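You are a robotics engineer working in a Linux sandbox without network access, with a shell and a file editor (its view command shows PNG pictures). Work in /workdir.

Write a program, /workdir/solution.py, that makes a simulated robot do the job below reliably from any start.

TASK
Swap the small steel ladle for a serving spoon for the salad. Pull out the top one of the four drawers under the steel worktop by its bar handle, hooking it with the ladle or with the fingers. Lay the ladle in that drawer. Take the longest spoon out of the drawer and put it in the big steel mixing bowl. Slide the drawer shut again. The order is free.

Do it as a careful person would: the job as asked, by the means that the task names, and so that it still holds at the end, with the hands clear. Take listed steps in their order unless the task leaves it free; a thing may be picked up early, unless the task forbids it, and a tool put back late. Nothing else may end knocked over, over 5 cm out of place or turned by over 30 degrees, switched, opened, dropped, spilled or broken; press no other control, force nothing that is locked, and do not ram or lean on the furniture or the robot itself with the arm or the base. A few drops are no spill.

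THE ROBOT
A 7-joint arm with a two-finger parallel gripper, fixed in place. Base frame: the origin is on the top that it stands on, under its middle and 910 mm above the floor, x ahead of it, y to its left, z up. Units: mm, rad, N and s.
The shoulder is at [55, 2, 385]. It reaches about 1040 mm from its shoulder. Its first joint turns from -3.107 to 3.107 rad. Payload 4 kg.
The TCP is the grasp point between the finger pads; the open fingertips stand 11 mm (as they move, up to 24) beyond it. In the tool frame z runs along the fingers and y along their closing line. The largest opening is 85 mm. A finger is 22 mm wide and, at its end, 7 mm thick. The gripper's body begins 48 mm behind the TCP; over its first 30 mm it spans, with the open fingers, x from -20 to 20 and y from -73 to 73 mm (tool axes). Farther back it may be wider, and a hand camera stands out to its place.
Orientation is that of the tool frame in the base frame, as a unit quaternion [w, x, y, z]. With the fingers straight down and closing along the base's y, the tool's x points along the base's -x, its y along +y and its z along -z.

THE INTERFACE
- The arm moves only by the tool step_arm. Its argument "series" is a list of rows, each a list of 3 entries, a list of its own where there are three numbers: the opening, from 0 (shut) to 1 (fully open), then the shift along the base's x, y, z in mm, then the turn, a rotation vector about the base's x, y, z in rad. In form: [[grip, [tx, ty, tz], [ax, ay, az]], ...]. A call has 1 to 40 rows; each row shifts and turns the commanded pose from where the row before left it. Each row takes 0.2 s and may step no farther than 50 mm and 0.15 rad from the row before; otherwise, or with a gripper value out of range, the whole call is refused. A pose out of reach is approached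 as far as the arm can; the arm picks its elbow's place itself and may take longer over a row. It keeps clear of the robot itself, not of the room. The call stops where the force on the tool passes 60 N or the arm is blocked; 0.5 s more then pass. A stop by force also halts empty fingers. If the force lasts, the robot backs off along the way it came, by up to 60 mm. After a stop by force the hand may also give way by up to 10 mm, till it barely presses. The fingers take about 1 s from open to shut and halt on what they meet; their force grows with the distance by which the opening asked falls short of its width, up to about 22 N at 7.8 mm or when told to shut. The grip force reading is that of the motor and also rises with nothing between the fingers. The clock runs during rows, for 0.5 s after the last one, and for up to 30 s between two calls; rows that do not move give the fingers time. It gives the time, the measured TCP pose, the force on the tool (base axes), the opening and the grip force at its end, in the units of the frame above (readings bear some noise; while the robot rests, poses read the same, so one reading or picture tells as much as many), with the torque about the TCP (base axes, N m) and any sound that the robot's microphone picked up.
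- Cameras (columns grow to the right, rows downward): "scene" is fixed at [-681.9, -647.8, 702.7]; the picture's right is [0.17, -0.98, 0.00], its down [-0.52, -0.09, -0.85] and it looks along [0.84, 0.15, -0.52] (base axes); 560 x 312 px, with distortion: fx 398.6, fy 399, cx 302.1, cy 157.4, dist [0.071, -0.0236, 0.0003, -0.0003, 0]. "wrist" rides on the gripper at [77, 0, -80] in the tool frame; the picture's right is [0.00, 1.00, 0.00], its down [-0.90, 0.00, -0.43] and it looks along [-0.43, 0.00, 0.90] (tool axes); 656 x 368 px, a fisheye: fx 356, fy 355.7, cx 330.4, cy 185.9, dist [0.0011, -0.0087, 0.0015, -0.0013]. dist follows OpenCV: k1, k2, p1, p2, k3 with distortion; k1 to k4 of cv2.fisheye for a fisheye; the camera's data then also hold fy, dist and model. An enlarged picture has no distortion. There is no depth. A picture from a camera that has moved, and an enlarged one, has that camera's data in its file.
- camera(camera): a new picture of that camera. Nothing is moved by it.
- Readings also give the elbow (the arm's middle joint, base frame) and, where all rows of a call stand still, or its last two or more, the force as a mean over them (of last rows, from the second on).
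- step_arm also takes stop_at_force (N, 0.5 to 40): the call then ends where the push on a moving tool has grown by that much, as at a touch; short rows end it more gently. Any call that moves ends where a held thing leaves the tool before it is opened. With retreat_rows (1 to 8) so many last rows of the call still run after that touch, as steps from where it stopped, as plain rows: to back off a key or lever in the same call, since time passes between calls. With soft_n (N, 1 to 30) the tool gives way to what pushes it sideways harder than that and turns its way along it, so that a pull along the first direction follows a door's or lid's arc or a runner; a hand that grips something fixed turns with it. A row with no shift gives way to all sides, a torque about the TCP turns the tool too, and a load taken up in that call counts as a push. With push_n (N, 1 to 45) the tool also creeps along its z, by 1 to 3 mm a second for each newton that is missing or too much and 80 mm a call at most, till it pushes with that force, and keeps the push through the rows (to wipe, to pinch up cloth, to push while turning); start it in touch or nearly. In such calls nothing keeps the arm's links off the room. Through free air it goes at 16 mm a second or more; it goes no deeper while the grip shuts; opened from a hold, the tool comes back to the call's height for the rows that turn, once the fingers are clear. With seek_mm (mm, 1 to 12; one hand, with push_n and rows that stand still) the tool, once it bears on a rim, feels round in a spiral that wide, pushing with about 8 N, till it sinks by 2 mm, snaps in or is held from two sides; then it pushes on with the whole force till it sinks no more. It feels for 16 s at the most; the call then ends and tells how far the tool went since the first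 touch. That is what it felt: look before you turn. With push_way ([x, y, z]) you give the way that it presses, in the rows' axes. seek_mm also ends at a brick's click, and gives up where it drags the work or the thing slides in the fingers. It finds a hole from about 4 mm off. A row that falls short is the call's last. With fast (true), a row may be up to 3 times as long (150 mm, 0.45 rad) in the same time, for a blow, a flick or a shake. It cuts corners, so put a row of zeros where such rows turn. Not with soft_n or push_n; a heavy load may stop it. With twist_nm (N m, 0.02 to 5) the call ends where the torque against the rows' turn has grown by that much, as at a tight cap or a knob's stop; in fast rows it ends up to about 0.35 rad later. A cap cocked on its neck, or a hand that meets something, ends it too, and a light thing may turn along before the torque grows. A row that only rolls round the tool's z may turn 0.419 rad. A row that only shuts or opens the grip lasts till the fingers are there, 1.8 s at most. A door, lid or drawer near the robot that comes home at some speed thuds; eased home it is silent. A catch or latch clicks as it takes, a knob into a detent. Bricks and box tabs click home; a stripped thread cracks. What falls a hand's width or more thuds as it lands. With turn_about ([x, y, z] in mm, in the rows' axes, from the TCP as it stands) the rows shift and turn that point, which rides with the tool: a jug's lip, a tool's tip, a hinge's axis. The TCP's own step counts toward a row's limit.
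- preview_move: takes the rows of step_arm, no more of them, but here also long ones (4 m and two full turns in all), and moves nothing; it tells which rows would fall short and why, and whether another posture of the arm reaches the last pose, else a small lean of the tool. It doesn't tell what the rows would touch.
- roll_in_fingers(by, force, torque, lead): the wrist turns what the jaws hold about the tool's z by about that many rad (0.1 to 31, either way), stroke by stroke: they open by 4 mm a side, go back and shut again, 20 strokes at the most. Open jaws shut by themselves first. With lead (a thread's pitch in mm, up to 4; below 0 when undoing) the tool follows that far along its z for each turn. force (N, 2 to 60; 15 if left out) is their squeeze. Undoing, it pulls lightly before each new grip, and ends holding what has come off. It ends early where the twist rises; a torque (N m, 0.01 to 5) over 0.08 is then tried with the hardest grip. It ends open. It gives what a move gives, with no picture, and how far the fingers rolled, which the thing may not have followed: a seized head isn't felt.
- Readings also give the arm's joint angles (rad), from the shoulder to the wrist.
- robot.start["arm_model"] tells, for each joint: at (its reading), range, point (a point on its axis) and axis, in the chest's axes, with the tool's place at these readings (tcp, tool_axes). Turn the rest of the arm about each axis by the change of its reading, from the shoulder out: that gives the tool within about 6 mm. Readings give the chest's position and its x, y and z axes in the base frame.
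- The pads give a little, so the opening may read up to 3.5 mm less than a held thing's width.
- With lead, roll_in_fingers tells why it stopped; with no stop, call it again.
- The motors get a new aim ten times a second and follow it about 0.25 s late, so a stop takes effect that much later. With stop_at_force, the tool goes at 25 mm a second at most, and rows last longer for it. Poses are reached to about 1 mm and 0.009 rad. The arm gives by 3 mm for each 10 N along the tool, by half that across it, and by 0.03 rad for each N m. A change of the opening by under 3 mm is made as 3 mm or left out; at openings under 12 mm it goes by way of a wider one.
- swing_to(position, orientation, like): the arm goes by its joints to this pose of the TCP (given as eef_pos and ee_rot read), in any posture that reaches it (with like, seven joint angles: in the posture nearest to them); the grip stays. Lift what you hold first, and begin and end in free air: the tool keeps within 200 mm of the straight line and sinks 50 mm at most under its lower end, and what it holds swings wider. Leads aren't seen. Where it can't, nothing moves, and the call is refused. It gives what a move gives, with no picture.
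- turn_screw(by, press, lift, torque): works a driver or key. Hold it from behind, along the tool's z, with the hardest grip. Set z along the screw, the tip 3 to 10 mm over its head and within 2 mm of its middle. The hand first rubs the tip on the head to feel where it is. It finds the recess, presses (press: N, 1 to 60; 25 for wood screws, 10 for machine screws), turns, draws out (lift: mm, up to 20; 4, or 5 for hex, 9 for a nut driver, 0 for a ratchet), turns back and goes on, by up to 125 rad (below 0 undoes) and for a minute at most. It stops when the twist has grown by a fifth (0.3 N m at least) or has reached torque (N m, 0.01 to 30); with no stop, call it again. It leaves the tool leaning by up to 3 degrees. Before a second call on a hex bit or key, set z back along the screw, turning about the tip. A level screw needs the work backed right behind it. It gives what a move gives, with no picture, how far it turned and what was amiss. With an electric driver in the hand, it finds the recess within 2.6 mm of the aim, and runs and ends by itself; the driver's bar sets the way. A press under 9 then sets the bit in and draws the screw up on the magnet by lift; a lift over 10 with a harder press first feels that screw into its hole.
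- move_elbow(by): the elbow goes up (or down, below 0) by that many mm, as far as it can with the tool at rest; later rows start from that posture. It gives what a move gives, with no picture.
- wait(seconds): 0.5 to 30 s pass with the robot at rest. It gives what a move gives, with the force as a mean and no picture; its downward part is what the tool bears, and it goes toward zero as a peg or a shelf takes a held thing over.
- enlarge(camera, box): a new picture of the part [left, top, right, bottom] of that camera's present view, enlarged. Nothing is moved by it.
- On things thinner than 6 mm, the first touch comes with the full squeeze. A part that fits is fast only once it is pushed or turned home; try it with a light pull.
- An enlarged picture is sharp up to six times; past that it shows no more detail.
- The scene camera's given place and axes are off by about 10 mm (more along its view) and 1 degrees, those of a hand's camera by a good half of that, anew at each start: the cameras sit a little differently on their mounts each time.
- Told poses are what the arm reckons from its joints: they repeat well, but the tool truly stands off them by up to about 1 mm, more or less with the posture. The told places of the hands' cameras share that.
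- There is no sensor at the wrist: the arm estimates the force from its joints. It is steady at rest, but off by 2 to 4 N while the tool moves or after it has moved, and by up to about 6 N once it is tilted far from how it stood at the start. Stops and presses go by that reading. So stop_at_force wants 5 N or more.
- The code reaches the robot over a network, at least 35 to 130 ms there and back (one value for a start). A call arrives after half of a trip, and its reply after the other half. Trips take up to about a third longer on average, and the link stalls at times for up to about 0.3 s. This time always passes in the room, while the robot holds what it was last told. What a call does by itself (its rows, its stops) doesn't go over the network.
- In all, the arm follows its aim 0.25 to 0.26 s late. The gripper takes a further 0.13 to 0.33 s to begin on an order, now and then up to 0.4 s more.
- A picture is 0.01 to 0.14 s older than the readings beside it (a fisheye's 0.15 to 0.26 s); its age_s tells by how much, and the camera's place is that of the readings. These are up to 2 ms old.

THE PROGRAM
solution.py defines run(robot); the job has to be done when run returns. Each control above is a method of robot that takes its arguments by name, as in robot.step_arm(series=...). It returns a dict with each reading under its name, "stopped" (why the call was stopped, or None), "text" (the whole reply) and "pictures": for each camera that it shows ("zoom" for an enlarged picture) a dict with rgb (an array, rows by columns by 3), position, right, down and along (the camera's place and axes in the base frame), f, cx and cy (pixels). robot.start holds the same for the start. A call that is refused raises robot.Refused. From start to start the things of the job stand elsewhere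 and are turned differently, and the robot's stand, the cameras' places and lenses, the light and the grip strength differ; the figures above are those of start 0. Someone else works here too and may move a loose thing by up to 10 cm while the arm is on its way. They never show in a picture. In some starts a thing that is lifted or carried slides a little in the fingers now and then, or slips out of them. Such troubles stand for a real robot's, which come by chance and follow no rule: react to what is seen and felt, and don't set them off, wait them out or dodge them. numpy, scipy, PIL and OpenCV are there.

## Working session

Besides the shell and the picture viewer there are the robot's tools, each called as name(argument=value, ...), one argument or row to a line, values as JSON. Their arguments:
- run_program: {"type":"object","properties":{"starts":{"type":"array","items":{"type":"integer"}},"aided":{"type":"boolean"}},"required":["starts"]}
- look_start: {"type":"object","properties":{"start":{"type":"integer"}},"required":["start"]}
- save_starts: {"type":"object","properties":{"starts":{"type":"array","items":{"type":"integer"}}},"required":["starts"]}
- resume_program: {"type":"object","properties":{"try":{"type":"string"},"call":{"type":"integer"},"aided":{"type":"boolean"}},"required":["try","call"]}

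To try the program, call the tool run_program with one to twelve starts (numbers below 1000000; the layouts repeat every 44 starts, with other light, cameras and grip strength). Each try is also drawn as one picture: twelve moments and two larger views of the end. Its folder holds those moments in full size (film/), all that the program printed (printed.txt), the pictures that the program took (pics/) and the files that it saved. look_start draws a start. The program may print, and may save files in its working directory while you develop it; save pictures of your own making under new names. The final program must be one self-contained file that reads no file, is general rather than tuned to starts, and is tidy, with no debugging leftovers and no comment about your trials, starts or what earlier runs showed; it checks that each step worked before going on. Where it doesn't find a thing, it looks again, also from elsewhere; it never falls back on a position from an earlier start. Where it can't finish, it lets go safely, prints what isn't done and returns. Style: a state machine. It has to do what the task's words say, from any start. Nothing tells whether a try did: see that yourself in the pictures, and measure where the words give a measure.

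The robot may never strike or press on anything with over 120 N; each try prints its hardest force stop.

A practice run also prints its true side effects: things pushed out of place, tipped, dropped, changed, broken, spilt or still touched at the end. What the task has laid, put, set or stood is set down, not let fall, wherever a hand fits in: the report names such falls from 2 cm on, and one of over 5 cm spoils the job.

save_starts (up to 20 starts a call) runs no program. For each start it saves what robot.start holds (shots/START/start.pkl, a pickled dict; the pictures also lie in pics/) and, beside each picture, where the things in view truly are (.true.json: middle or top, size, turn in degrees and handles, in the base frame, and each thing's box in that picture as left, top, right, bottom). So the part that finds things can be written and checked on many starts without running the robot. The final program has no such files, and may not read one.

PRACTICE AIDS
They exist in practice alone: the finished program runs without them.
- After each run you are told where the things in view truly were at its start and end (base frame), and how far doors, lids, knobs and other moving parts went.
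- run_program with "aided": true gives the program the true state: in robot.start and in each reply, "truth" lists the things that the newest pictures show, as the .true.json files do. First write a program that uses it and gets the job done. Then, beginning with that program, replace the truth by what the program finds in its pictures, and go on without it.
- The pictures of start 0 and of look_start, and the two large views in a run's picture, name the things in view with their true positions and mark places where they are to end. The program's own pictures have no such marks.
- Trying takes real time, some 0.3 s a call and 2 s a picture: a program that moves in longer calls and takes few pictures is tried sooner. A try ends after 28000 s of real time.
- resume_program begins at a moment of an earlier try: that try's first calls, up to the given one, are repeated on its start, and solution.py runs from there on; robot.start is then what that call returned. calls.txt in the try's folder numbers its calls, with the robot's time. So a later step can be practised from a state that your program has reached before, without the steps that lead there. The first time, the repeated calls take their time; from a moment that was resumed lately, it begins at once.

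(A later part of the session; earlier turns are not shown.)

```bash
cd /workdir && sed -n 1,520p solution.py
```

```text
"""Swaps the small ladle on the worktop for the longest spoon in the top drawer.

A state machine (Job) finds the counter, the drawer, the bowl and the utensils by matching their outlines to
pictures of the hand camera. It opens the drawer by its bar, leans the spoon in the mixing bowl, lays the ladle on a
free part of the drawer's floor and shuts the drawer. Every state checks its result; after trouble the hand gets
clear, looks again and tries anew. Units are mm, rad and N; a tool pose is a place p and axes R in the base frame.
"""
import collections
import contextlib
import copy
import enum
import functools
import itertools

import cv2
import numpy as np
from scipy import ndimage, optimize
from scipy.spatial.transform import Rotation

UP = np.array([0.0, 0.0, 1.0])
FULL_OPENING = 85.0
EMPTY = 0.8                 # shut fingers that read less than this hold nothing
JOINT_AXES = (UP, (0, 1, 0), -UP, (0, 1, 0), -UP, (0, 1, 0), -UP)
CAMERA_PLACE = np.array([77.0, 0.0, -80.2])
CAMERA_AXES = np.array([[0.0, -0.9025, -0.4307], [1.0, 0.0, 0.0], [0.0, -0.4307, 0.9025]])


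class Trouble(Exception):
    """A step did not work."""


class OutOfReach(Trouble):
    """The arm cannot get to a pose."""


# ---------------------------------------------------------------- geometry

def unit(v):
    v = np.asarray(v, float)
    return v / np.linalg.norm(v)


def level(v):
    """The horizontal unit vector under v."""
    return unit([v[0], v[1], 0.0])


def heading(angle):
    return np.array([np.cos(angle), np.sin(angle), 0.0])


def turn(axis, angle):
    return Rotation.from_rotvec(unit(axis) * angle).as_matrix()


def axes_from(z, x):
    """Right-handed axes with this z, and with x as near as it can be to the given one."""
    z = unit(z)
    x = unit(x - z * np.dot(x, z))
    return np.column_stack([x, np.cross(z, x), z])


def camera_pose(eye, along, top):
    """The tool pose in which the hand camera at eye looks that way over the fingers, its picture's top to top."""
    along = unit(along)
    down = unit(along * np.dot(top, along) - top)
    R = np.column_stack([np.cross(down, along), down, along]) @ turn([1, 0, 0], -0.13) @ CAMERA_AXES.T
    return eye - R @ CAMERA_PLACE, R


def between(poses, step):
    """Poses about step mm apart on the straight moves from each of the poses to the next."""
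    for (p0, R0), (p, R) in zip(poses, poses[1:]):
        spin = Rotation.from_matrix(R @ R0.T).as_rotvec()
        count = int(max(np.linalg.norm(p - p0), 150 * np.linalg.norm(spin)) / step) + 1
        for share in np.arange(1, count + 1) / count:
            yield p0 + share * (p - p0), Rotation.from_rotvec(share * spin).as_matrix() @ R0


def grid(*ranges):
    """All combinations of values from these ranges, as rows."""
    return np.stack(np.meshgrid(*(np.arange(*r) for r in ranges), indexing="ij"), axis=-1).reshape(-1, len(ranges))


class Frame:
    """The counter's frame: x to the right along its edge, y into it, z up."""

    def __init__(self, origin, inward):
        self.origin = np.array([origin[0], origin[1], 0.0])
        self.y = level(inward)
        self.x = np.cross(self.y, UP)
        self.axes = np.column_stack([self.x, self.y, UP])

    def at(self, x, y, z):
        return self.origin + self.axes @ np.array([x, y, z], float)

    def local(self, points):
        return (np.asarray(points, float) - self.origin) @ self.axes


# ---------------------------------------------------------------- the hand's shape

def tip_reach(opening):
    """How far the fingertips stand beyond the TCP."""
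    return 24.0 - 13.0 * (opening / FULL_OPENING) ** 2


def hand_balls(p, R, opening):
    """Centres and radii of balls that outline fingers, gripper, camera and wrist."""
    half, tip = opening / 2, tip_reach(opening)
    share = opening / FULL_OPENING
    mirrored = [(7.5, half + 3.5, tip - 3.5, 3.5), (7, half + 5, tip - 20, 5), (13, half + 8, tip - 45, 6),
                (6, half + 25, tip - 51, 7), (4, half / 2 + 41, -47 - 17 * share, 7),
                (4, 56 + 6 * share, -64 - 23 * share, 7), (0, 20, -65, 19)]
    balls = [(sx * x, sy * y, z, r) for x, y, z, r in mirrored for sx in (-1, 1) for sy in (-1, 1)]
    balls += [(36 * np.cos(a), 36 * np.sin(a), -87, 6) for a in np.arange(12) * np.pi / 6]
    balls += [(x, y, z, 7) for x in (-46, 89) for y in (-10, 10) for z in (-88, -110)]
    balls += [(65, 0, z, 15) for z in (-96, -130, -175)]
    balls += [(0, 0, z, r) for z, r in ((-122, 42), (-165, 44), (-210, 46), (-260, 48), (-310, 52))]
    balls = np.array(balls, float)
    return p + balls[:, :3] @ R.T, balls[:, 3]


def lowest_point(p, R, opening):
    centres, radii = hand_balls(p, R, opening)
    return (centres[:, 2] - radii).min()


def hand_gap(p, R, opening, points):
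    centres, radii = hand_balls(p, R, opening)
    return (np.linalg.norm(centres - points[:, None], axis=2) - radii).min()


def box_distance(points, low, high):
    beyond = np.maximum(np.asarray(low) - points, points - np.asarray(high))
    return np.linalg.norm(np.maximum(beyond, 0), axis=1) + np.minimum(beyond.max(axis=1), 0)


def segment_distance(points, a, b):
    share = np.clip((points - a) @ (b - a) / np.dot(b - a, b - a), 0, 1)
    return np.linalg.norm(points - a - share[:, None] * (b - a), axis=1)


# ---------------------------------------------------------------- the arm

class Arm:
    """Moves the tool and keeps the newest readings."""

    def __init__(self, robot):
        self.robot = robot
        model = robot.start["arm_model"]
        points = np.array(model["point"])
        self.shoulder = np.array([*points[0, :2], points[1, 2]]) + robot.start["chest position"]
        self.upper = np.linalg.norm(points[3] - points[1])
        self.fore = np.linalg.norm(points[5] - points[3])
        self.hand = np.linalg.norm(np.array(model["tcp"]) - points[5])
        self.limits = np.array(model["range"])
        self.grip = min(robot.start["opening"] / FULL_OPENING, 1.0)
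        self.held = None        # the utensil between the fingers, in tool axes
        self.note(robot.start)

    def note(self, reply):
        w, x, y, z = reply["ee_rot"]
        self.p = np.array(reply["eef_pos"], float)
        self.R = Rotation.from_quat([x, y, z, w]).as_matrix()
        self.joints = np.array(reply["joint angles"])
        self.opening = reply["opening"]
        self.stopped = reply["stopped"]
        self.clicked = "heard: click" in reply["text"]
        if self.held is not None and self.opening < EMPTY:
            name, self.held = self.held.shape.name, None
            raise Trouble(f"the {name} has left the fingers")

    def spans(self, places, R, spare=10.0):
        """Whether the wrist is neither too far nor too near with the tool at each of these places."""
        wrists = places - self.hand * R[:, 2] - self.shoulder
        distances = np.linalg.norm(wrists, axis=-1)
        return (distances > 290) & (distances < self.upper + self.fore - spare) & (np.hypot(*wrists.T[:2]) > 150)

    def posture(self, p, R, spare=10.0):
        """Joint angles that reach the pose with the elbow up, or None."""
        if not self.spans(p, R, spare):
            return None
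        wrist = p - self.hand * R[:, 2] - self.shoulder
        distance = np.linalg.norm(wrist)
        bend = np.arccos((distance ** 2 - self.upper ** 2 - self.fore ** 2) / (2 * self.upper * self.fore))
        swing = np.arctan2(wrist[1], wrist[0])
        lean = (np.arctan2(np.hypot(*wrist[:2]), wrist[2])
                - np.arctan2(self.fore * np.sin(bend), self.upper + self.fore * np.cos(bend)))
        rest = (turn(UP, swing) @ turn([0, 1, 0], lean + bend)).T @ R @ np.diag([-1.0, -1.0, 1.0])
        joints = np.array([swing, lean, 0.0, bend, -np.arctan2(rest[1, 2], rest[0, 2]),
                           np.arccos(np.clip(rest[2, 2], -1, 1)), -np.arctan2(rest[2, 1], -rest[2, 0])])
        within = np.all(joints > self.limits[:, 0] + 0.1) and np.all(joints < self.limits[:, 1] - 0.1)
        return joints if within and joints[5] > 0.25 and abs(joints[4]) < 2.4 and abs(joints[6]) < 2.65 else None

    def reaches(self, *poses, spare=10.0):
        """Whether all these poses can be reached one after another without the wrist unwinding."""
        postures = [self.posture(p, R, spare) for p, R in poses]
        return (all(q is not None for q in postures)
                and all(np.abs(a - b).max() < 1.5 for a, b in zip(postures, postures[1:])))

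    def raised(self, p, R, height):
        """The point over p at this height or more, drawn in towards the robot as far as the reach demands; or None."""
        if p[2] >= height:
            return p
        points = (p + (height - p[2]) * UP - back * level(p - self.shoulder) for back in range(0, 201, 25))
        return next((point for point in points if self.reaches((point, R), spare=5)), None)

    def balls(self, p, R, opening):
        """Centres and radii of balls that outline the hand and, with the elbow up, the forearm."""
        centres, radii = hand_balls(p, R, opening)
        wrist = p - self.hand * R[:, 2]
        distance, way = np.linalg.norm(wrist - self.shoulder), unit(wrist - self.shoulder)
        along = min((distance ** 2 + self.upper ** 2 - self.fore ** 2) / (2 * distance), self.upper)
        elbow = self.shoulder + along * way + np.sqrt(max(self.upper ** 2 - along ** 2, 0)) * axes_from(way, UP)[:, 0]
        shares = np.linspace(0.15, 1, 6)
        return np.vstack([centres, wrist + np.outer(shares, elbow - wrist)]), np.append(radii, 50 + 20 * shares)

    def tool_pose(self, joints):
        p, R = self.shoulder, np.eye(3)
        for axis, angle, length in zip(JOINT_AXES, joints, (0, self.upper, 0, self.fore, 0, self.hand, 0)):
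            R = R @ turn(axis, angle)
            p = p + length * R[:, 2]
        return p, R @ np.diag([-1.0, -1.0, 1.0])

    def follow(self, poses, step=40.0, start=None, **options):
        """Goes through the poses on straight lines; True if nothing stopped it.

        A tool under load stands off its commanded pose: start then gives that pose.
        """
        rows, (p0, R0) = [], start or (self.p, self.R)
        for p, R in poses:
            shift, spin = p - p0, Rotation.from_matrix(R @ R0.T).as_rotvec()
            count = int(max(np.linalg.norm(shift) / step, np.linalg.norm(spin) / min(0.13, step / 200))) + 1
            rows += [[self.grip, (shift / count).tolist(), (spin / count).tolist()]] * count
            p0, R0 = p, R
        rows += [[self.grip, [0, 0, 0], [0, 0, 0]]] * 2
        for first in range(0, len(rows), 40):
            self.note(self.robot.step_arm(series=rows[first:first + 40], **options))
            if self.stopped:
                return False
        return True

    def miss(self, p, R):
        """How far the tool is off a pose, with a turn counted at 100 mm a radian."""
        return np.linalg.norm(self.p - p) + 100 * Rotation.from_matrix(R @ self.R.T).magnitude()

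    def check_free(self):
        if self.stopped:
            raise Trouble("the arm met something on its way")

    def line(self, p, R=None, step=40.0):
        """A straight move through free air."""
        R = self.R if R is None else R
        for allowed in (3, 6):
            if self.miss(p, R) > allowed:
                self.follow([(p, R)], step)
                self.check_free()
        if self.miss(p, R) > 6:
            raise OutOfReach("the arm fell short of its aim")

    def travel(self, p, R):
        """A move through free air; a long one goes by the joints, since on a straight line the elbow may swing out."""
        goal = self.posture(p, R, spare=2.0)
        if goal is None:
            raise OutOfReach("a pose is out of reach")
        change = np.abs(goal - self.joints)
        if change.max() > 0.3:
            for joints in np.linspace(self.joints, goal, 2 + int(max(change[:6].max() / 0.7, change[6] / 1.3)))[1:]:
                self.swing(joints)
        self.line(p, R)

    def swing(self, joints):
        p, R = self.tool_pose(joints)
        x, y, z, w = Rotation.from_matrix(R).as_quat()
        try:
            self.note(self.robot.swing_to(position=p.tolist(), orientation=[w, x, y, z], like=joints.tolist()))
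        except self.robot.Refused:
            self.follow([(p, R)])
        self.check_free()

    def set_opening(self, opening):
        self.grip = float(np.clip(opening / FULL_OPENING, 0, 1))
        self.note(self.robot.step_arm(series=[[self.grip, [0, 0, 0], [0, 0, 0]]]))
        return self.opening


# ---------------------------------------------------------------- the things and the room

class Shape:
    """A utensil as it lies on its back: u runs towards its head, v across it and z up from the top.

    The handle has rows of u, half width and z. The head is its rim, shrunk by some scale at each depth.
    grips are the u at which to take it and rolls the ways in which it may lie, the likely ones first. It rolls by
    most_roll at the most, and each radian of roll counts by roll_cost against what a picture shows.
    """

    def __init__(self, name, handle, end, rim, inward, rings, grips, rolls, most_roll, roll_cost):
        self.name, self.handle, self.rim, self.inward = name, np.array(handle, float), rim, np.array(inward, float)
        self.grips, self.rolls, self.most_roll, self.roll_cost = np.array(grips, float), rolls, most_roll, roll_cost
        middle = (rim.min(axis=0) + rim.max(axis=0)) / 2
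        self.head = np.vstack([middle + scale * (rim - middle) + depth * self.inward for depth, scale in rings])
        sides = self.sides(np.linspace(*self.handle[[0, -1], 0], 14))
        self.points = np.vstack([*sides, end, self.head[::max(len(rim) // 12, 1)]])
        self.tips = np.array([self.spine(self.handle[0, 0]), middle])

    def half_width(self, u):
        return np.interp(u, *self.handle[:, :2].T)

    def spine(self, u):
        return np.stack([u, 0 * u, np.interp(u, *self.handle[:, ::2].T)], axis=-1)

    def sides(self, u, toward=UP):
        """The handle's two edges as seen from this way; its cross section is an oval, 2.5 mm thick."""
        radii = np.column_stack([0 * u, self.half_width(u), 0 * u + 1.25])
        stretched = radii * [0, toward[2], -toward[1]]
        edge = radii * stretched / (np.linalg.norm(stretched, axis=1, keepdims=True) + 1e-9)
        return [self.spine(u) + side * edge for side in (1, -1)]


def circle(centre, normal, radius):
    angles = np.linspace(0, 2 * np.pi, 49)
    return centre + radius * np.column_stack([np.cos(angles), np.sin(angles)]) @ axes_from(normal, [1, 0, 0])[:, :2].T


def mirrored(half):
    """The closed curve made of this half and its mirror image."""
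    half = np.array(half, float)
    return np.vstack([half, half[::-1] * [1, -1, 1], half[:1]])


LADLE = Shape("ladle", [(-90, 9.4, 27.6), (-50, 6.8, 19.4), (10, 5, 6.4), (36, 4.4, 2.7), (62, 5.2, 1.2)],
              end=mirrored([(-100, 9, 16), (-78, 8, 0)]), rim=circle([73.7, 0, 29.8], [-0.961, 0, 0.276], 28.3),
              inward=(0.961, 0, -0.276), rings=((0, 1), (10, 0.95), (17, 0.87), (22, 0.75), (24.4, 0.62)),
              grips=(-15, -35, -55), rolls=((0,), (0.7, -0.7), (1.4, -1.4, 2.2, -2.2, 3.14)),
              most_roll=np.inf, roll_cost=0.02)
SPOON = Shape("spoon", [(-131, 6, 2), (-121, 8.1, 2.3), (-99, 7.5, 2.6), (-49, 6.1, 8), (0, 3.8, 15.5), (30, 3.2, 18.5),
                        (53, 4.8, 17)], end=mirrored([(-132, 4, 0), (-112, 8, 0)]),
              rim=mirrored([(55.4, 5.4, 14.5), (59, 12.3, 14.4), (63.8, 18.3, 14.2), (70.7, 23.8, 14.3),
                            (80.5, 28.2, 14.5), (92.4, 29.3, 14.8), (104, 27.7, 15.2), (116, 23.3, 15.9),
                            (127, 16.6, 16.1), (135.2, 8, 16.4)]),
              inward=(0, 0, -1), rings=((0, 1), (7, 0.7), (12.5, 0.42), (15, 0.05)),
              grips=(12, -28, 28, -8, -48, -68), rolls=((0,), (0.28, -0.28)), most_roll=0.38, roll_cost=0.1)


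class Utensil:
    """A shape at a place."""

    def __init__(self, shape, origin, axes):
        self.shape, self.origin, self.axes = shape, np.asarray(origin, float), axes

    @classmethod
    def lying(cls, shape, place, bearing, roll=0.0):
        """At rest on a level top, the middle of its handle over this place and its head towards this bearing."""
        rolled = turn([1, 0, 0], roll)
        points = shape.points @ rolled.T
        a, b = (part[part[:, 2].argmin()] for part in (points[points[:, 0] < 0], points[points[:, 0] > 0]))
        axes = turn(UP, bearing) @ turn([0, 1, 0], np.arctan2(b[2] - a[2], b[0] - a[0])) @ rolled
        return cls(shape, place - axes @ shape.spine(0.0) * [1, 1, 0] - (shape.points @ axes[2]).min() * UP, axes)

    def at(self, local):
        return self.origin + np.asarray(local) @ self.axes.T

    def ends(self):
        """The end of the handle and the middle of the head."""
        return self.at(self.shape.tips)

    def rest(self):
        """The place, bearing and roll of a lying utensil."""
        place = np.append(self.at(self.shape.spine(0.0))[:2], self.at(self.shape.points)[:, 2].min())
        return place, np.arctan2(self.axes[1, 0], self.axes[0, 0]), np.arctan2(*self.axes[2, 1:])

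    def ground(self):
        """The height of the top that a lying utensil is on: the drawer's floor or the worktop."""
        return FLOOR if self.origin[2] < FLOOR / 2 else 0.0

    def in_tool(self, p, R):
        return Utensil(self.shape, R.T @ (self.origin - p), R.T @ self.axes)

    def carried(self, p, R):
        """Where a utensil given in tool axes is while the tool is at this pose."""
        return Utensil(self.shape, p + R @ self.origin, R @ self.axes)

    def tool_pose(self, goal):
        """The tool pose that brings a utensil given in tool axes to goal."""
        R = goal.axes @ self.axes.T
        return goal.origin - R @ self.origin, R


class Bowl:
    """The mixing bowl: the middle of its foot, and its axes, since it may stand a little tilted on something."""

    def __init__(self, place, tilt=(0.0, 0.0)):
        self.foot = np.array([place[0], place[1], 40 * np.hypot(*tilt)])
        self.axes = Rotation.from_rotvec([*tilt, 0]).as_matrix()
        self.top = self.foot + BOWL_HEIGHT * self.axes[:, 2]

    def holding(self, thing, bearing):
        """A thing given in the bowl's axes, turned round in the bowl to this bearing."""
        return thing.carried(self.foot, self.axes @ turn(UP, bearing))


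BOWL_RADIUS, BOWL_HEIGHT = 129.0, 125.0
BOWL_PROFILE = np.array([(0, 4), (55, 4), (80, 20), (100, 45), (114, 80), (123, 122), (130, 124)], float)
FLOOR, WALL_TOP, HALF_WIDTH, FRONT_WALL, BACK_WALL = -150.0, -73.0, 254.0, 74.0, 560.0      # inside the shut top drawer
BAR_HEIGHT, DRAWER_PITCH = -113.0, 144.0
EDGE = 18.0                 # the worktop's edge, behind the shut drawer's bar
SHUT, UNLATCHED, FULL_PULL = 6.0, 120.0, 472.0      # how far the drawer is out
COLUMN_RADIUS = 65.0        # the arm's own foot
HANDLE_OPENING = 32.0
PICK_OPENING = 36.0
CLOSING_STEPS = (PICK_OPENING, 27.0, 20.0)
HOVER = 130.0
BERTH = 60.0


class Room:
    """What is known of the furniture and the things, and how clear of it all the hand is."""

    def __init__(self, arm):
        self.arm = arm
        self.frame = None           # its origin lies over the middle of the shut drawer's handle
        self.pulled = 0.0
        self.bowl = None
        self.ladle = None
        self.spoon_in_bowl = None
        self.first_floor_map = None     # the drawer's floor before the ladle was first lifted

    def drawer_floor(self):
        """Two opposite corners of the drawer's floor."""
        return np.array([(-HALF_WIDTH, FRONT_WALL - self.pulled), (HALF_WIDTH, BACK_WALL - self.pulled)])

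    def boxes(self):
        """Worktop, cabinets under and over it, the drawer's front and walls, and other things on the top."""
        out = self.pulled
        return [((-2000, EDGE, -40), (2000, 900, 0)),
                ((-2000, 40, -900), (-HALF_WIDTH, 900, -40)),
                ((HALF_WIDTH, 40, -900), (2000, 900, -40)),
                ((-290, 40, -900), (290, 900, -160)),
                ((-290, 55, -62), (290, 900, -40)),
                ((-2000, 430, 580), (2000, 900, 1300)),
                ((-290, 40 - out, -190), (290, 59 - out, -43)),
                ((-270, 40 - out, -190), (270, FRONT_WALL - out, WALL_TOP)),
                ((-270, 40 - out, -190), (-HALF_WIDTH, 40, WALL_TOP)),
                ((HALF_WIDTH, 40 - out, -190), (270, 40, WALL_TOP)),
                ((-270, BACK_WALL - out, -190), (270, 900, WALL_TOP)),
                ((-2000, -20, 0), (2000, 900, 135)) if self.bowl is None else ((-2000, 400, 0), (2000, 900, 320))]

    def gaps(self, points, resting):
        """The distance of each point from the room; resting points may touch what things lie on."""
        local = self.frame.local(points)
        gaps = [box_distance(local, low, high) for low, high in self.boxes()]
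        gaps[0] = np.where(resting & (local[:, 1] > EDGE) & (local[:, 2] > -10), np.inf, gaps[0])
        gaps.append(np.where(resting | (local[:, 1] < 40 - self.pulled), np.inf, local[:, 2] - FLOOR))
        gaps.append(segment_distance(points, self.arm.shoulder * [1, 1, 0], self.arm.shoulder) - COLUMN_RADIUS)
        if self.bowl is not None:
            x, y, z = ((points - self.bowl.foot) @ self.bowl.axes).T
            section = np.column_stack([np.hypot(x, y), z])
            gaps += [segment_distance(section, a, b) for a, b in zip(BOWL_PROFILE, BOWL_PROFILE[1:])]
        if self.spoon_in_bowl is not None:
            gaps.append(segment_distance(points, *self.spoon_in_bowl.ends()) - 15)
        return np.min(gaps, axis=0)

    def clearance(self, p, R, opening, held=None):
        """The gap between the room and the hand with what it holds."""
        centres, radii = self.arm.balls(p, R, opening)
        gap = (self.gaps(centres, radii < 5.5) - radii).min()
        if held is not None:
            gap = min(gap, self.gaps(held.carried(p, R).at(held.shape.points), np.array(True)).min())
        return float(gap)

    def headroom(self, p, R, opening, held=None):
        """The height of the hand and what it holds over the worktop, where other things may stand."""
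        centres, radii = hand_balls(p, R, opening)
        points = centres - radii[:, None] * UP
        if held is not None:
            points = np.vstack([points, held.carried(p, R).at(held.shape.points)])
        local = self.frame.local(points)
        return local[local[:, 1] > EDGE, 2].min(initial=np.inf)

    def berth(self, thing):
        """The gap between a carried thing and the bowl; an empty bowl may by now stand 100 mm to any side."""
        x, y, z = (thing.at(thing.shape.points) - self.bowl.top).T
        beside = np.hypot(x, y) - BOWL_RADIUS - 100 * (self.spoon_in_bowl is None)
        return np.where((beside > 0) & (z > 0), np.hypot(beside, z), np.maximum(beside, z)).min()


# ---------------------------------------------------------------- planning

class HandleMoves:
    """Tool poses at the drawer's bar. slope turns the tool about the bar, lean tips it along the bar."""

    def __init__(self, arm, room):
        self.arm, self.room = arm, room
        self.side = np.sign(np.dot(room.frame.origin - arm.shoulder, room.frame.x))

    def way(self, lean, slope):
        frame = self.room.frame
        return frame.x * self.side * np.sin(lean) + (frame.y * np.sin(slope) - UP * np.cos(slope)) * np.cos(lean)

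    def bar(self, offset, pulled):
        return self.room.frame.at(-offset * self.side, -pulled, BAR_HEIGHT)

    def pinch(self, lean, slope, pulled):
        """The bar between the pads, the upper finger behind it."""
        z = self.way(lean, slope)
        return self.bar(25, pulled) - 8 * z, axes_from(z, self.room.frame.x * self.side)

    def hook(self, pulled, gap=0.0):
        """The shut fingers between the bar and the drawer's front."""
        R = axes_from(self.way(0.45, np.interp(pulled, (140, 240), (0.3, 0.05))), -self.room.frame.y)
        return self.bar(52, pulled) - (17 + gap) * R[:, 0] - 11 * R[:, 2], R

    def push(self, lean, pulled, gap=0.0):
        """The shut fingers against the bar's outer side."""
        R = axes_from(self.way(lean, np.interp(pulled, (120, 320), (0.45, 0.0))), -self.room.frame.y)
        return self.bar(78, pulled) + (17 + gap) * R[:, 0] - 8 * R[:, 2], R

    def pinch_angles(self, pulled):
        """The most upright pinch that clears the worktop and stays in reach up to pulled."""
```

```bash
cd /workdir && sed -n 520,900p solution.py
```

```text
        """The most upright pinch that clears the worktop and stays in reach up to pulled."""
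        for lean, slope in itertools.product(np.radians(np.arange(25, 56, 5)), np.radians(np.arange(40, 76, 2.5))):
            p, R = self.pinch(lean, slope, self.room.pulled)
            if (self.room.clearance(p, R, HANDLE_OPENING) > 6
                    and self.arm.reaches((p - 100 * R[:, 2], R), (p, R), self.pinch(lean, slope, pulled))):
                return lean, slope
        raise Trouble("the drawer's handle is out of reach")

    def push_lean(self, pulled):
        """The most upright push that is in reach from a drawer this far out till it is shut, or None."""
        return next((lean for lean in (0.35, 0.52, 0.7) if self.arm.reaches(
            *(self.push(lean, out, gap=9) for out in np.linspace(pulled, -20, 8)), spare=4)), None)

    def longest_pull(self):
        """How far the drawer can be drawn out and still be pushed back."""
        return next(pulled for pulled in np.arange(FULL_PULL, -1, -4)
                    if pulled == 0 or self.arm.reaches(self.hook(pulled), spare=4) and self.push_lean(pulled + 3))


def grasps(arm, room, thing, grips, spare):
    """Grasps across a handle with the fingertips spare mm over the top that it lies on.

    grips are pairs of a place on the handle and its cost. Cheap, upright and roomy grasps come first.
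    """
    shape, (place, bearing, _), options, tight = thing.shape, thing.rest(), [], []
    way, head = heading(bearing), thing.at(shape.head)
    for pitch, roll, camera_side in itertools.product(np.arange(-44, 45, 4), np.arange(-44, 45, 4), (1, -1)):
        R = axes_from(turn(way, np.radians(roll)) @ turn(np.cross(UP, way), np.radians(pitch)) @ -UP, way * camera_side)
        cost = (abs(pitch) + 2.2 * abs(roll) + (shape is SPOON and camera_side == 1) * 40
                - 4 * np.dot(R[:, 0], level(place)))
        options += [(cost + more, u, R) for u, more in grips]
    for _, u, R in sorted(options, key=lambda option: option[0]):
        p = thing.at(shape.spine(u)) - 12 * R[:, 2]
        if not arm.reaches((p, R)):
            continue
        lowest = min(lowest_point(p, R, opening) for opening in (CLOSING_STEPS[-1], 8))
        p = p + R[:, 2] * (place[2] + spare - lowest) / R[2, 2]
        deepest = max(np.dot(thing.at(side[0]) - p, R[:, 2]) for side in shape.sides(np.array([u])))
        if (deepest < tip_reach(8) - 4.5 and room.clearance(p, R, PICK_OPENING) > 4
                and min(hand_gap(p - back * R[:, 2], R, PICK_OPENING, head) for back in (0, 15, 30, 45)) > 4
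                and arm.reaches((p - HOVER * R[:, 2], R), (p, R), (p + 50 * UP, R))):
            gap = min(room.clearance(p - back * R[:, 2], R, PICK_OPENING) for back in (0, 40, 80, HOVER))
            if gap > 8:
                yield p, R
            elif gap > 4:
                tight.append((p, R))
    yield from tight


def plan_lift(arm, room, held, p, R, height):
    """Tool poses that raise a held thing from where it lay, drawing it from under the worktop or the bowl first."""
    def clear(poses, gap):
        return all(room.clearance(*pose, 12, held) > gap for pose in between(poses, 15))

    frame, start = room.frame, min(room.clearance(p, R, 12, held), 8) - 1
    slanting = ((p + 35 * UP - out * frame.y, R) for out in (0, 15, 30))
    loose = next((pose for pose in slanting if clear([(p, R), pose], start)), None)
    if loose is None:
        return None
    for out, aside, tip in sorted(itertools.product(np.arange(-20, 221, 20), (0, -30, 30, -70, 70), (0, 0.25, -0.25)),
                                  key=lambda option: abs(option[0]) + 2 * abs(option[1]) + 200 * abs(option[2])):
        free = (loose[0] + 100 * abs(tip) * UP - out * frame.y + aside * frame.x, turn(frame.x, tip) @ R)
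        if room.clearance(*free, 12, held) > 10:
            top = (arm.raised(*free, height), free[1])
            if (top[0] is not None and arm.reaches((p, R), free, top, spare=4)
                    and clear([top, free], 10) and clear([free, loose], start)):
                return [loose, free, top]
    return None


@functools.lru_cache(maxsize=None)
def leaning_spoon(lean, roll, skew=0.0):
    """The spoon in a bowl at the origin: its handle just over the rim at +x, its head just over the inner wall."""
    axes = turn(UP, np.pi + skew) @ turn([0, 1, 0], lean) @ turn([1, 0, 0], roll)
    origins = [BOWL_RADIUS - 4, 0, BOWL_HEIGHT + 4] - SPOON.spine(np.arange(-125.0, 20)) @ axes.T
    x, y, z = np.moveaxis(origins[:, None] + SPOON.head @ axes.T, -1, 0)
    return Utensil(SPOON, origins[np.argmax(np.all(z > np.interp(np.hypot(x, y), *BOWL_PROFILE.T) + 2, axis=1))], axes)


def plan_lean(arm, room, held):
    """The tool pose that leans the spoon in the bowl with its handle out of the way, or None."""
    options, bearings = [], np.arange(0, 2 * np.pi, 0.175)
    for lean, roll, bearing in itertools.product((0.67, 0.78), (0, 0.17, -0.17, 0.35, -0.35), bearings):
        goal = room.bowl.holding(leaning_spoon(lean, roll), bearing)
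        p, R = held.tool_pose(goal)
        joints, end = arm.posture(p, R, spare=4), goal.ends()[0]
        depth = room.frame.local(end)[1]
        if joints is None or depth > 370 or np.hypot(*(end - arm.shoulder)[:2]) < 140:
            continue
        near_ladle = 0 if room.ladle is None else max(260 - np.hypot(*(end - room.ladle.origin)[:2]), 0)
        strain = (0.5 * abs(joints[4]) + 2 * max(abs(joints[6]) - 2, 0) + max(0.8 - joints[3], 0)
                  + 3 * max(0.6 - joints[5], 0))
        options.append((12 * lean + 4 * abs(roll) + strain + (max(EDGE + 100 - depth, 0) + near_ladle) / 60, p, R))
    for _, p, R in sorted(options, key=lambda option: option[0]):
        if (arm.reaches((p + 160 * UP, R), (p, R), (p - 110 * R[:, 2], R), spare=4)
                and all(room.clearance(p - back * R[:, 2], R, 30) > 10 for back in (0, 50, 110))):
            return p, R
    return None


def plan_lay(arm, room, thing, held, floor_map):
    """The tool pose that lays a thing, turned as little as can be, on a roomy part of the drawer's floor; or None."""
    frame, options, (_, bearing_now, roll_now) = room.frame, [], thing.rest()
    fingers = (grid((-11, 12, 22), (-25, 26, 50), (15, 16)) - held.origin) @ held.axes
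    places = grid((-230, 231, 10), (FRONT_WALL + 16 - room.pulled, EDGE - 20, 10), (FLOOR, FLOOR + 1))
    places = frame.origin + places @ frame.axes.T
    for bearing, more_roll in itertools.product(np.arctan2(frame.x[1], frame.x[0]) + np.radians(np.arange(0, 360, 15)),
                                                (0, 0.25, -0.25, 0.5, -0.5)):
        lying = Utensil.lying(held.shape, np.zeros(3), bearing, roll_now + more_roll)
        p, R = held.tool_pose(lying)
        drop = max(2 - lowest_point(p, R, PICK_OPENING), 0)
        footprint = lying.at(np.vstack([held.shape.points, fingers]))
        gaps = floor_map.gap(frame.local(places[:, None] + footprint)[..., :2]).min(axis=1)
        cost = 3 * np.arccos(np.cos(bearing - bearing_now)) + 30 * abs(more_roll) + drop
        options += [(cost - min(gaps[i], 40) - gaps[i] / 10, places[i] + p + drop * UP, R)
                    for i in np.flatnonzero((gaps > 4) & (drop < 10) & arm.spans(places + p, R))]
    for _, p, R in sorted(options, key=lambda option: option[0]):
        above = list(between([(p, R), (p + (130 - p[2]) * UP, R)], 25))
        if (arm.reaches((p - 120 * R[:, 2], R), (p, R), *above)
                and all(room.clearance(p - back * R[:, 2], R, opening) > 10
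                        for back, opening in ((120, FULL_OPENING), (110, FULL_OPENING), (60, PICK_OPENING)))
                and all(room.clearance(*pose, PICK_OPENING, held) > 10 for pose in above)):
            return p, R
    return None


# A way to draw a thing along: the tool's pose and opening at the thing, its shift and its axes after that, its way off.
Drag = collections.namedtuple("Drag", "p R opening shift last_R away")


def plan_fetch(arm, room, thing):
    """The longest drag of a thing on the worktop, towards the robot or else away from the bowl; or None.

    The head is between the fingers. A hand at full stretch rights itself on the way, lest the wrist go straight.
    """
    head, handle = thing.at(thing.shape.head), thing.at(thing.shape.spine(np.arange(-80.0, 50, 5)))
    middle, from_edge = (head.min(axis=0) + head.max(axis=0)) / 2, room.frame.local(thing.ends())[:, 1].min() - EDGE
    ways = [way for way in (level(arm.shoulder - middle), level(thing.origin - room.bowl.foot))
            if np.ptp(head @ np.cross(UP, way)) < 68]
    drags = ((100, 0), (70, 0), (45, 0), (60, 0.15), (60, 0.25), (25, 0), (30, 0.25))
    for way, (length, righting), lean, (back, up), camera_side in itertools.product(
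            ways, drags, np.arange(0, 1.1, 0.02), ((6, 0), (14, 0), (10, 10)), (-1, 1)):
        R, last_R = (axes_from(-UP * np.cos(a) - way * np.sin(a), camera_side * way) for a in (lean, lean - righting))
        p = middle - back * R[:, 2] + up * UP
        poses = [(p + 80 * UP, R), (p, R), (p + length * way, last_R), (p + length * way + 80 * UP, last_R)]
        if (-length * np.dot(way, room.frame.y) < max(from_edge - 15, 5) and arm.reaches(*poses, spare=4)
                and lowest_point(p, R, 30) > 1.5 and hand_gap(p, R, FULL_OPENING, np.vstack([head, handle])) > 4
                and all(room.clearance(*pose, FULL_OPENING) > 8 for pose in poses)
                and room.clearance(p + length * way, R, FULL_OPENING, thing.in_tool(p, R)) > 8):
            return Drag(p, R, FULL_OPENING, length * way, last_R, 80 * UP)
    return None


def plan_draw(arm, room, thing):
    """A drag lengthwise out from under the worktop, with the handle between the fingers; or None."""
    way = heading(thing.rest()[1])
    outward = -np.dot(way, room.frame.y)
    if abs(outward) < 0.7 or room.frame.local(thing.ends())[:, 1].max() < EDGE:
        return None
    shift = 70 * np.sign(outward) * way + 2 * UP
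    for p, R in itertools.islice(grasps(arm, room, thing, [(u, abs(u - 12) / 4) for u in thing.shape.grips], 3.5), 40):
        poses = [(p + shift - back * R[:, 2], R) for back in (0, 40, 80, HOVER)]
        if (arm.reaches((p, R), *poses) and room.clearance(*poses[0], 12, thing.in_tool(p, R)) > 4
                and all(room.clearance(*pose, 28) > 4 for pose in poses)):
            return Drag(p, R, 28.0, shift, R, -HOVER * R[:, 2])
    return None


def plan_rake(arm, room, thing):
    """A drag into the open part of the drawer, with the shut fingertips behind the handle or in the head; or None."""
    frame, shape, options, (place, bearing, _) = room.frame, thing.shape, [], thing.rest()
    local = frame.local(place)[:2]
    to_open = frame.axes[:, :2] @ (np.clip(local, (-120, FRONT_WALL + 100 - room.pulled), (120, -80)) - local)
    way = heading(bearing + np.pi / 2)
    if abs(np.dot(way, to_open)) < 10:
        return None
    way *= np.sign(np.dot(way, to_open))
    spots = [(abs(u) / 60 + (24 - behind) / 4, thing.at(shape.spine(u)), behind)
             for u in np.linspace(12, shape.handle[0, 0] + 15, 4) for behind in (24, 16)]
    if np.dot(thing.axes[2], shape.inward) < -0.7:
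        spots.append((0.3, thing.ends()[1], 0))
    for back, aside, spin in grid((0, 1.3, 0.2), (-0.9, 1, 0.3), (0, 6.2, np.pi / 12)):
        z = unit(aside * np.cross(UP, way) - back * way - UP)
        R = turn(z, spin) @ axes_from(z, way)
        options += [(cost + back + abs(aside), spot - behind * np.hypot(1, back) * way, R)
                    for cost, spot, behind in spots]
    for _, spot, R in sorted(options, key=lambda option: option[0]):
        p = spot + R[:, 2] * (max(spot[2] - 10, FLOOR + 1.5) - lowest_point(spot, R, 0)) / R[2, 2]
        poses = [(end - back * R[:, 2], R) for end in (p, p + 45 * way) for back in (0, 40, 80, HOVER)]
        centres, radii = hand_balls(p, R, 0)
        if (np.all((centres[:, 2] - radii)[radii > 6.5] > FLOOR + 24) and arm.reaches(*poses)
                and all(room.clearance(*pose, 0) > 7 for pose in poses)):
            return Drag(p, R, 0.0, 45 * way, R, -HOVER * R[:, 2])
    return None


def plan_view(arm, room, target, distance, way=-UP):
    """A tool pose from which the hand camera looks at target as nearly this way as it can."""
    out, options = level(target - arm.shoulder), []
    for lean, spin in itertools.product((0, 0.2, -0.2, 0.4, -0.4, 0.65, 0.9, 1.2), np.radians(np.arange(0, 360, 20))):
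        along = unit(unit(way) + lean * out)
        p, R = camera_pose(target - distance * along, along, turn(along, spin) @ axes_from(along, UP + out)[:, 0])
        joints = arm.posture(p, R)
        if joints is not None:
            options.append((8 * abs(lean) + 0.6 * abs(joints[4]) + 0.25 * abs(joints[6] - arm.joints[6])
                            + 2 * max(0.7 - joints[5], 0), p, R))
    for _, p, R in sorted(options, key=lambda option: option[0]):
        if room.clearance(p, R, FULL_OPENING) > 30 and room.headroom(p, R, FULL_OPENING) > 90:
            return p, R
    return None


def plan_route(arm, room, p, R, held=None):
    """Where to rise to, and where to come down from, on the lowest clear way to a pose; or None.

    A held thing may sag in the fingers, so it goes across with as wide a berth to the bowl as the reach allows.
    """
    def margins(poses):
        return np.min([(room.clearance(*pose, arm.opening, held), room.headroom(*pose, arm.opening, held))
                       for pose in poses], axis=0)

    if not arm.reaches((p, R), spare=2):
        return None
    ends, routes = [(arm.p, arm.R), (p, R)], []
    for height in (-np.inf, 60, 130, 200, 270, 340, 410):
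        start, goal = (arm.raised(*end, height) for end in ends)
        if start is None or goal is None:
            continue
        first = arm.posture(start, arm.R, spare=4) if start[2] > arm.p[2] else arm.joints
        across = [arm.tool_pose(joints) for joints in np.linspace(first, arm.posture(goal, R, spare=2), 16)[1:]]
        margin = margins(between([ends[0], (start, arm.R), *across, ends[1]], 25))
        clear, roomy = (np.all(margin > np.minimum(margins(ends) - 3, gaps)) for gaps in ((10, 60), (25, 90)))
        berth = min([BERTH] + [room.berth(held.carried(*pose)) for pose in across if held is not None])
        if roomy and berth == BERTH:
            return start, goal
        if clear:
            routes.append(((roomy, berth // 10), (start, goal)))
    return max(routes, key=lambda route: route[0])[1] if routes else None


# ---------------------------------------------------------------- pictures

class Outline:
    """Points along curves, each with the curve's direction there and the number of the part that it belongs to."""

    def __init__(self, *parts, spacing=4.0):
        rows = []
        for number, curves in enumerate(parts):
            for curve in map(np.array, curves):
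                run = np.append(0, np.cumsum(np.linalg.norm(np.diff(curve, axis=0), axis=1)))
                marks = np.linspace(0, run[-1], int(run[-1] / spacing) + 2)
                knots = np.column_stack([np.interp(marks, run, column) for column in curve.T])
                steps = np.diff(knots, axis=0)
                rows.append(np.column_stack([knots[1:] - steps / 2, steps / np.linalg.norm(steps, axis=1)[:, None],
                                             np.full(len(steps), number)]))
        rows = np.vstack(rows).astype(np.float32)
        self.points, self.tangents = rows[:, :3], rows[:, 3:6]
        self.members = np.float32(rows[:, 6:] == np.arange(len(parts)))


def edge_tensor(image):
    """The gradient at twice its angle, so that both sides of a line add up; its length is the edge's energy."""
    gx, gy = (cv2.Scharr(image, cv2.CV_32F, *order) / 32 for order in ((1, 0), (0, 1)))
    tensor = cv2.GaussianBlur(np.dstack([(gx * gx - gy * gy).mean(2), (2 * gx * gy).mean(2)]), (0, 0), 0.6)
    return tensor, np.linalg.norm(tensor, axis=2)


class Picture:
    """A picture of the hand camera, turned into a field that tells where sharp edges are and how they run."""

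    def __init__(self, data, mount, opening):
        self.data = data
        self.told_axes = np.column_stack([data[name] for name in ("right", "down", "along")])
        self.R = self.told_axes @ CAMERA_AXES.T
        self.p = data["position"] - self.R @ CAMERA_PLACE
        self.set_mount(mount)
        light = cv2.GaussianBlur(np.log(data["rgb"].astype(np.float32) + 12), (0, 0), 0.7)
        self.texture = np.clip((light - cv2.GaussianBlur(light, (0, 0), 3)).mean(2), -0.1, 0.1)
        tensor, energy = edge_tensor(light)
        _, detail = edge_tensor(light - 0.85 * cv2.GaussianBlur(light, (0, 0), 1.9))
        self.sharpness = detail / (detail + max(6 * np.median(detail), 1e-4))
        field = tensor * (self.sharpness / (cv2.dilate(energy, np.ones((3, 3))) + 1e-9))[..., None]
        self.fields = {0: np.dstack([field, np.ones_like(energy)])}
        if opening is not None:
            self.hide_fingers(opening)

    def set_mount(self, mount):
        """Corrects the camera's told place by a shift and by a turn about the TCP, both in its own axes."""
        spin = Rotation.from_rotvec(self.told_axes @ mount[3:]).as_matrix()
        self.eye = np.float32(self.p + spin @ (self.data["position"] + self.told_axes @ mount[:3] - self.p))
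        self.axes = np.float32(spin @ self.told_axes)

    def project(self, points):
        data = self.data
        x, y, z = np.moveaxis((np.asarray(points, np.float32) - self.eye) @ self.axes, -1, 0)
        if data.get("model") == "fisheye":
            off_axis = np.hypot(x, y) + 1e-6
            angle = np.arctan2(off_axis, z)
            scale = angle * np.polyval(np.float32([*data["dist"][::-1], 1]), angle * angle) / off_axis
        else:
            scale = 1 / np.maximum(z, 1e-3)
        return data["cx"] + data["f"] * x * scale, data["cy"] + data.get("fy", data["f"]) * y * scale

    def ground(self, height):
        """Where the ray of each pixel of an enlarged picture comes down to this height."""
        v, u = np.indices(self.sharpness.shape, np.float32)
        rays = np.dstack([u - self.data["cx"], v - self.data["cy"], np.full_like(u, self.data["f"])]) @ self.axes.T
        return self.eye + rays * ((height - self.eye[2]) / np.minimum(rays[..., 2:], -1e-3))

    def only(self, mask):
        """A copy of the picture with all but these pixels out of view."""
        part = copy.copy(self)
        part.fields = {0: self.fields[0] * mask[..., None]}
        return part

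    def hide(self, points):
        """Takes the hull of these points, given in tool axes, out of view."""
        covered, corners = np.zeros(self.sharpness.shape, np.uint8), self.project(self.p + points @ self.R.T)
        cv2.fillConvexPoly(covered, cv2.convexHull(np.int32(np.clip(np.column_stack(corners), -1e4, 1e4))), 1)
        self.fields = self.only(covered == 0).fields

    def hide_fingers(self, opening):
        half, tip = opening / 2, tip_reach(opening)
        for side, box in itertools.product((1, -1), (((-13, 13), (half - 1.5, half + 13), (tip - 40, tip + 1)),
                                                     ((-20, 20), (half - 8, half + 32), (tip - 64, tip - 34)))):
            self.hide(np.array(list(itertools.product(*box))) * [1, side, 1])

    def sample(self, image, u, v):
        u, v, shape = np.float32(u).reshape(-1, u.shape[-1]), np.float32(v).reshape(-1, u.shape[-1]), u.shape
        chunks = [cv2.remap(image, u[i:i + 30000], v[i:i + 30000], cv2.INTER_LINEAR) for i in range(0, len(u), 30000)]
        return np.concatenate(chunks).reshape(shape + image.shape[2:])

    def edges_near(self, points):
        """Whether sharp edges show close to each of these points."""
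        strength = cv2.GaussianBlur(np.hypot(*np.moveaxis(self.fields[0], -1, 0)[:2]), (0, 0), 5)
        return self.sample(cv2.dilate(strength, np.ones((9, 9))), *self.project(points[None] + 10 * UP))[0] > 0.12

    def busy(self, points):
        """Whether something shows at each of these points of a plain surface."""
        strength = cv2.GaussianBlur(np.hypot(*np.moveaxis(self.fields[0], -1, 0)[:2]), (0, 0), 2)
        return self.sample(strength, *self.project(points)) > 0.2

    def agreement(self, points, tangents, blur=0):
        """How well, from -1 to 1, an edge runs along each point's tangent, and whether the point is in view."""
        if blur not in self.fields:
            gain = np.float32([1 + blur / 2, 1 + blur / 2, 1])
            self.fields[blur] = np.clip(cv2.GaussianBlur(self.fields[0], (0, 0), blur) * gain, -1, 1)
        u, v = self.project(points)
        du, dv = np.subtract(self.project(points + tangents), (u, v))
        a, b, seen = np.moveaxis(self.sample(self.fields[blur], u, v), -1, 0)
        return (a * (dv * dv - du * du) - b * 2 * du * dv) / (du * du + dv * dv + 1e-9), seen


def climb(score, start, steps):
    """The nearest peak of score, and its height."""
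    start, steps = np.array(start, float), np.array(steps, float)
    simplex = np.vstack([np.zeros(len(start)), np.eye(len(start))])
    best = optimize.minimize(lambda x: -score(start + x * steps), simplex[0], method="Nelder-Mead",
                             options=dict(initial_simplex=simplex, xatol=0.05, fatol=1e-3, maxfev=300))
    return start + best.x * steps, -best.fun


def highest(found):
    return max(found, key=lambda peak: peak[1])


def peaks(scores, places, apart, count):
    """The indices of the best scores whose places lie apart from each other."""
    found, left = [], np.array(scores, float)
    while len(found) < count and np.isfinite(left.max(initial=-np.inf)):
        found.append(int(np.argmax(left)))
        left[np.linalg.norm(places - places[found[-1]], axis=1) < apart] = -np.inf
    return found


def match(pictures, model, origins, axes, slack=0.0, least_seen=0.6):
    """For each origin, how well each part of a model placed there shows, give or take slack mm.

    A model gives its outline for the way to the eye. A part counts as poorer where less than the share
    least_seen of it is in view.
    """
```

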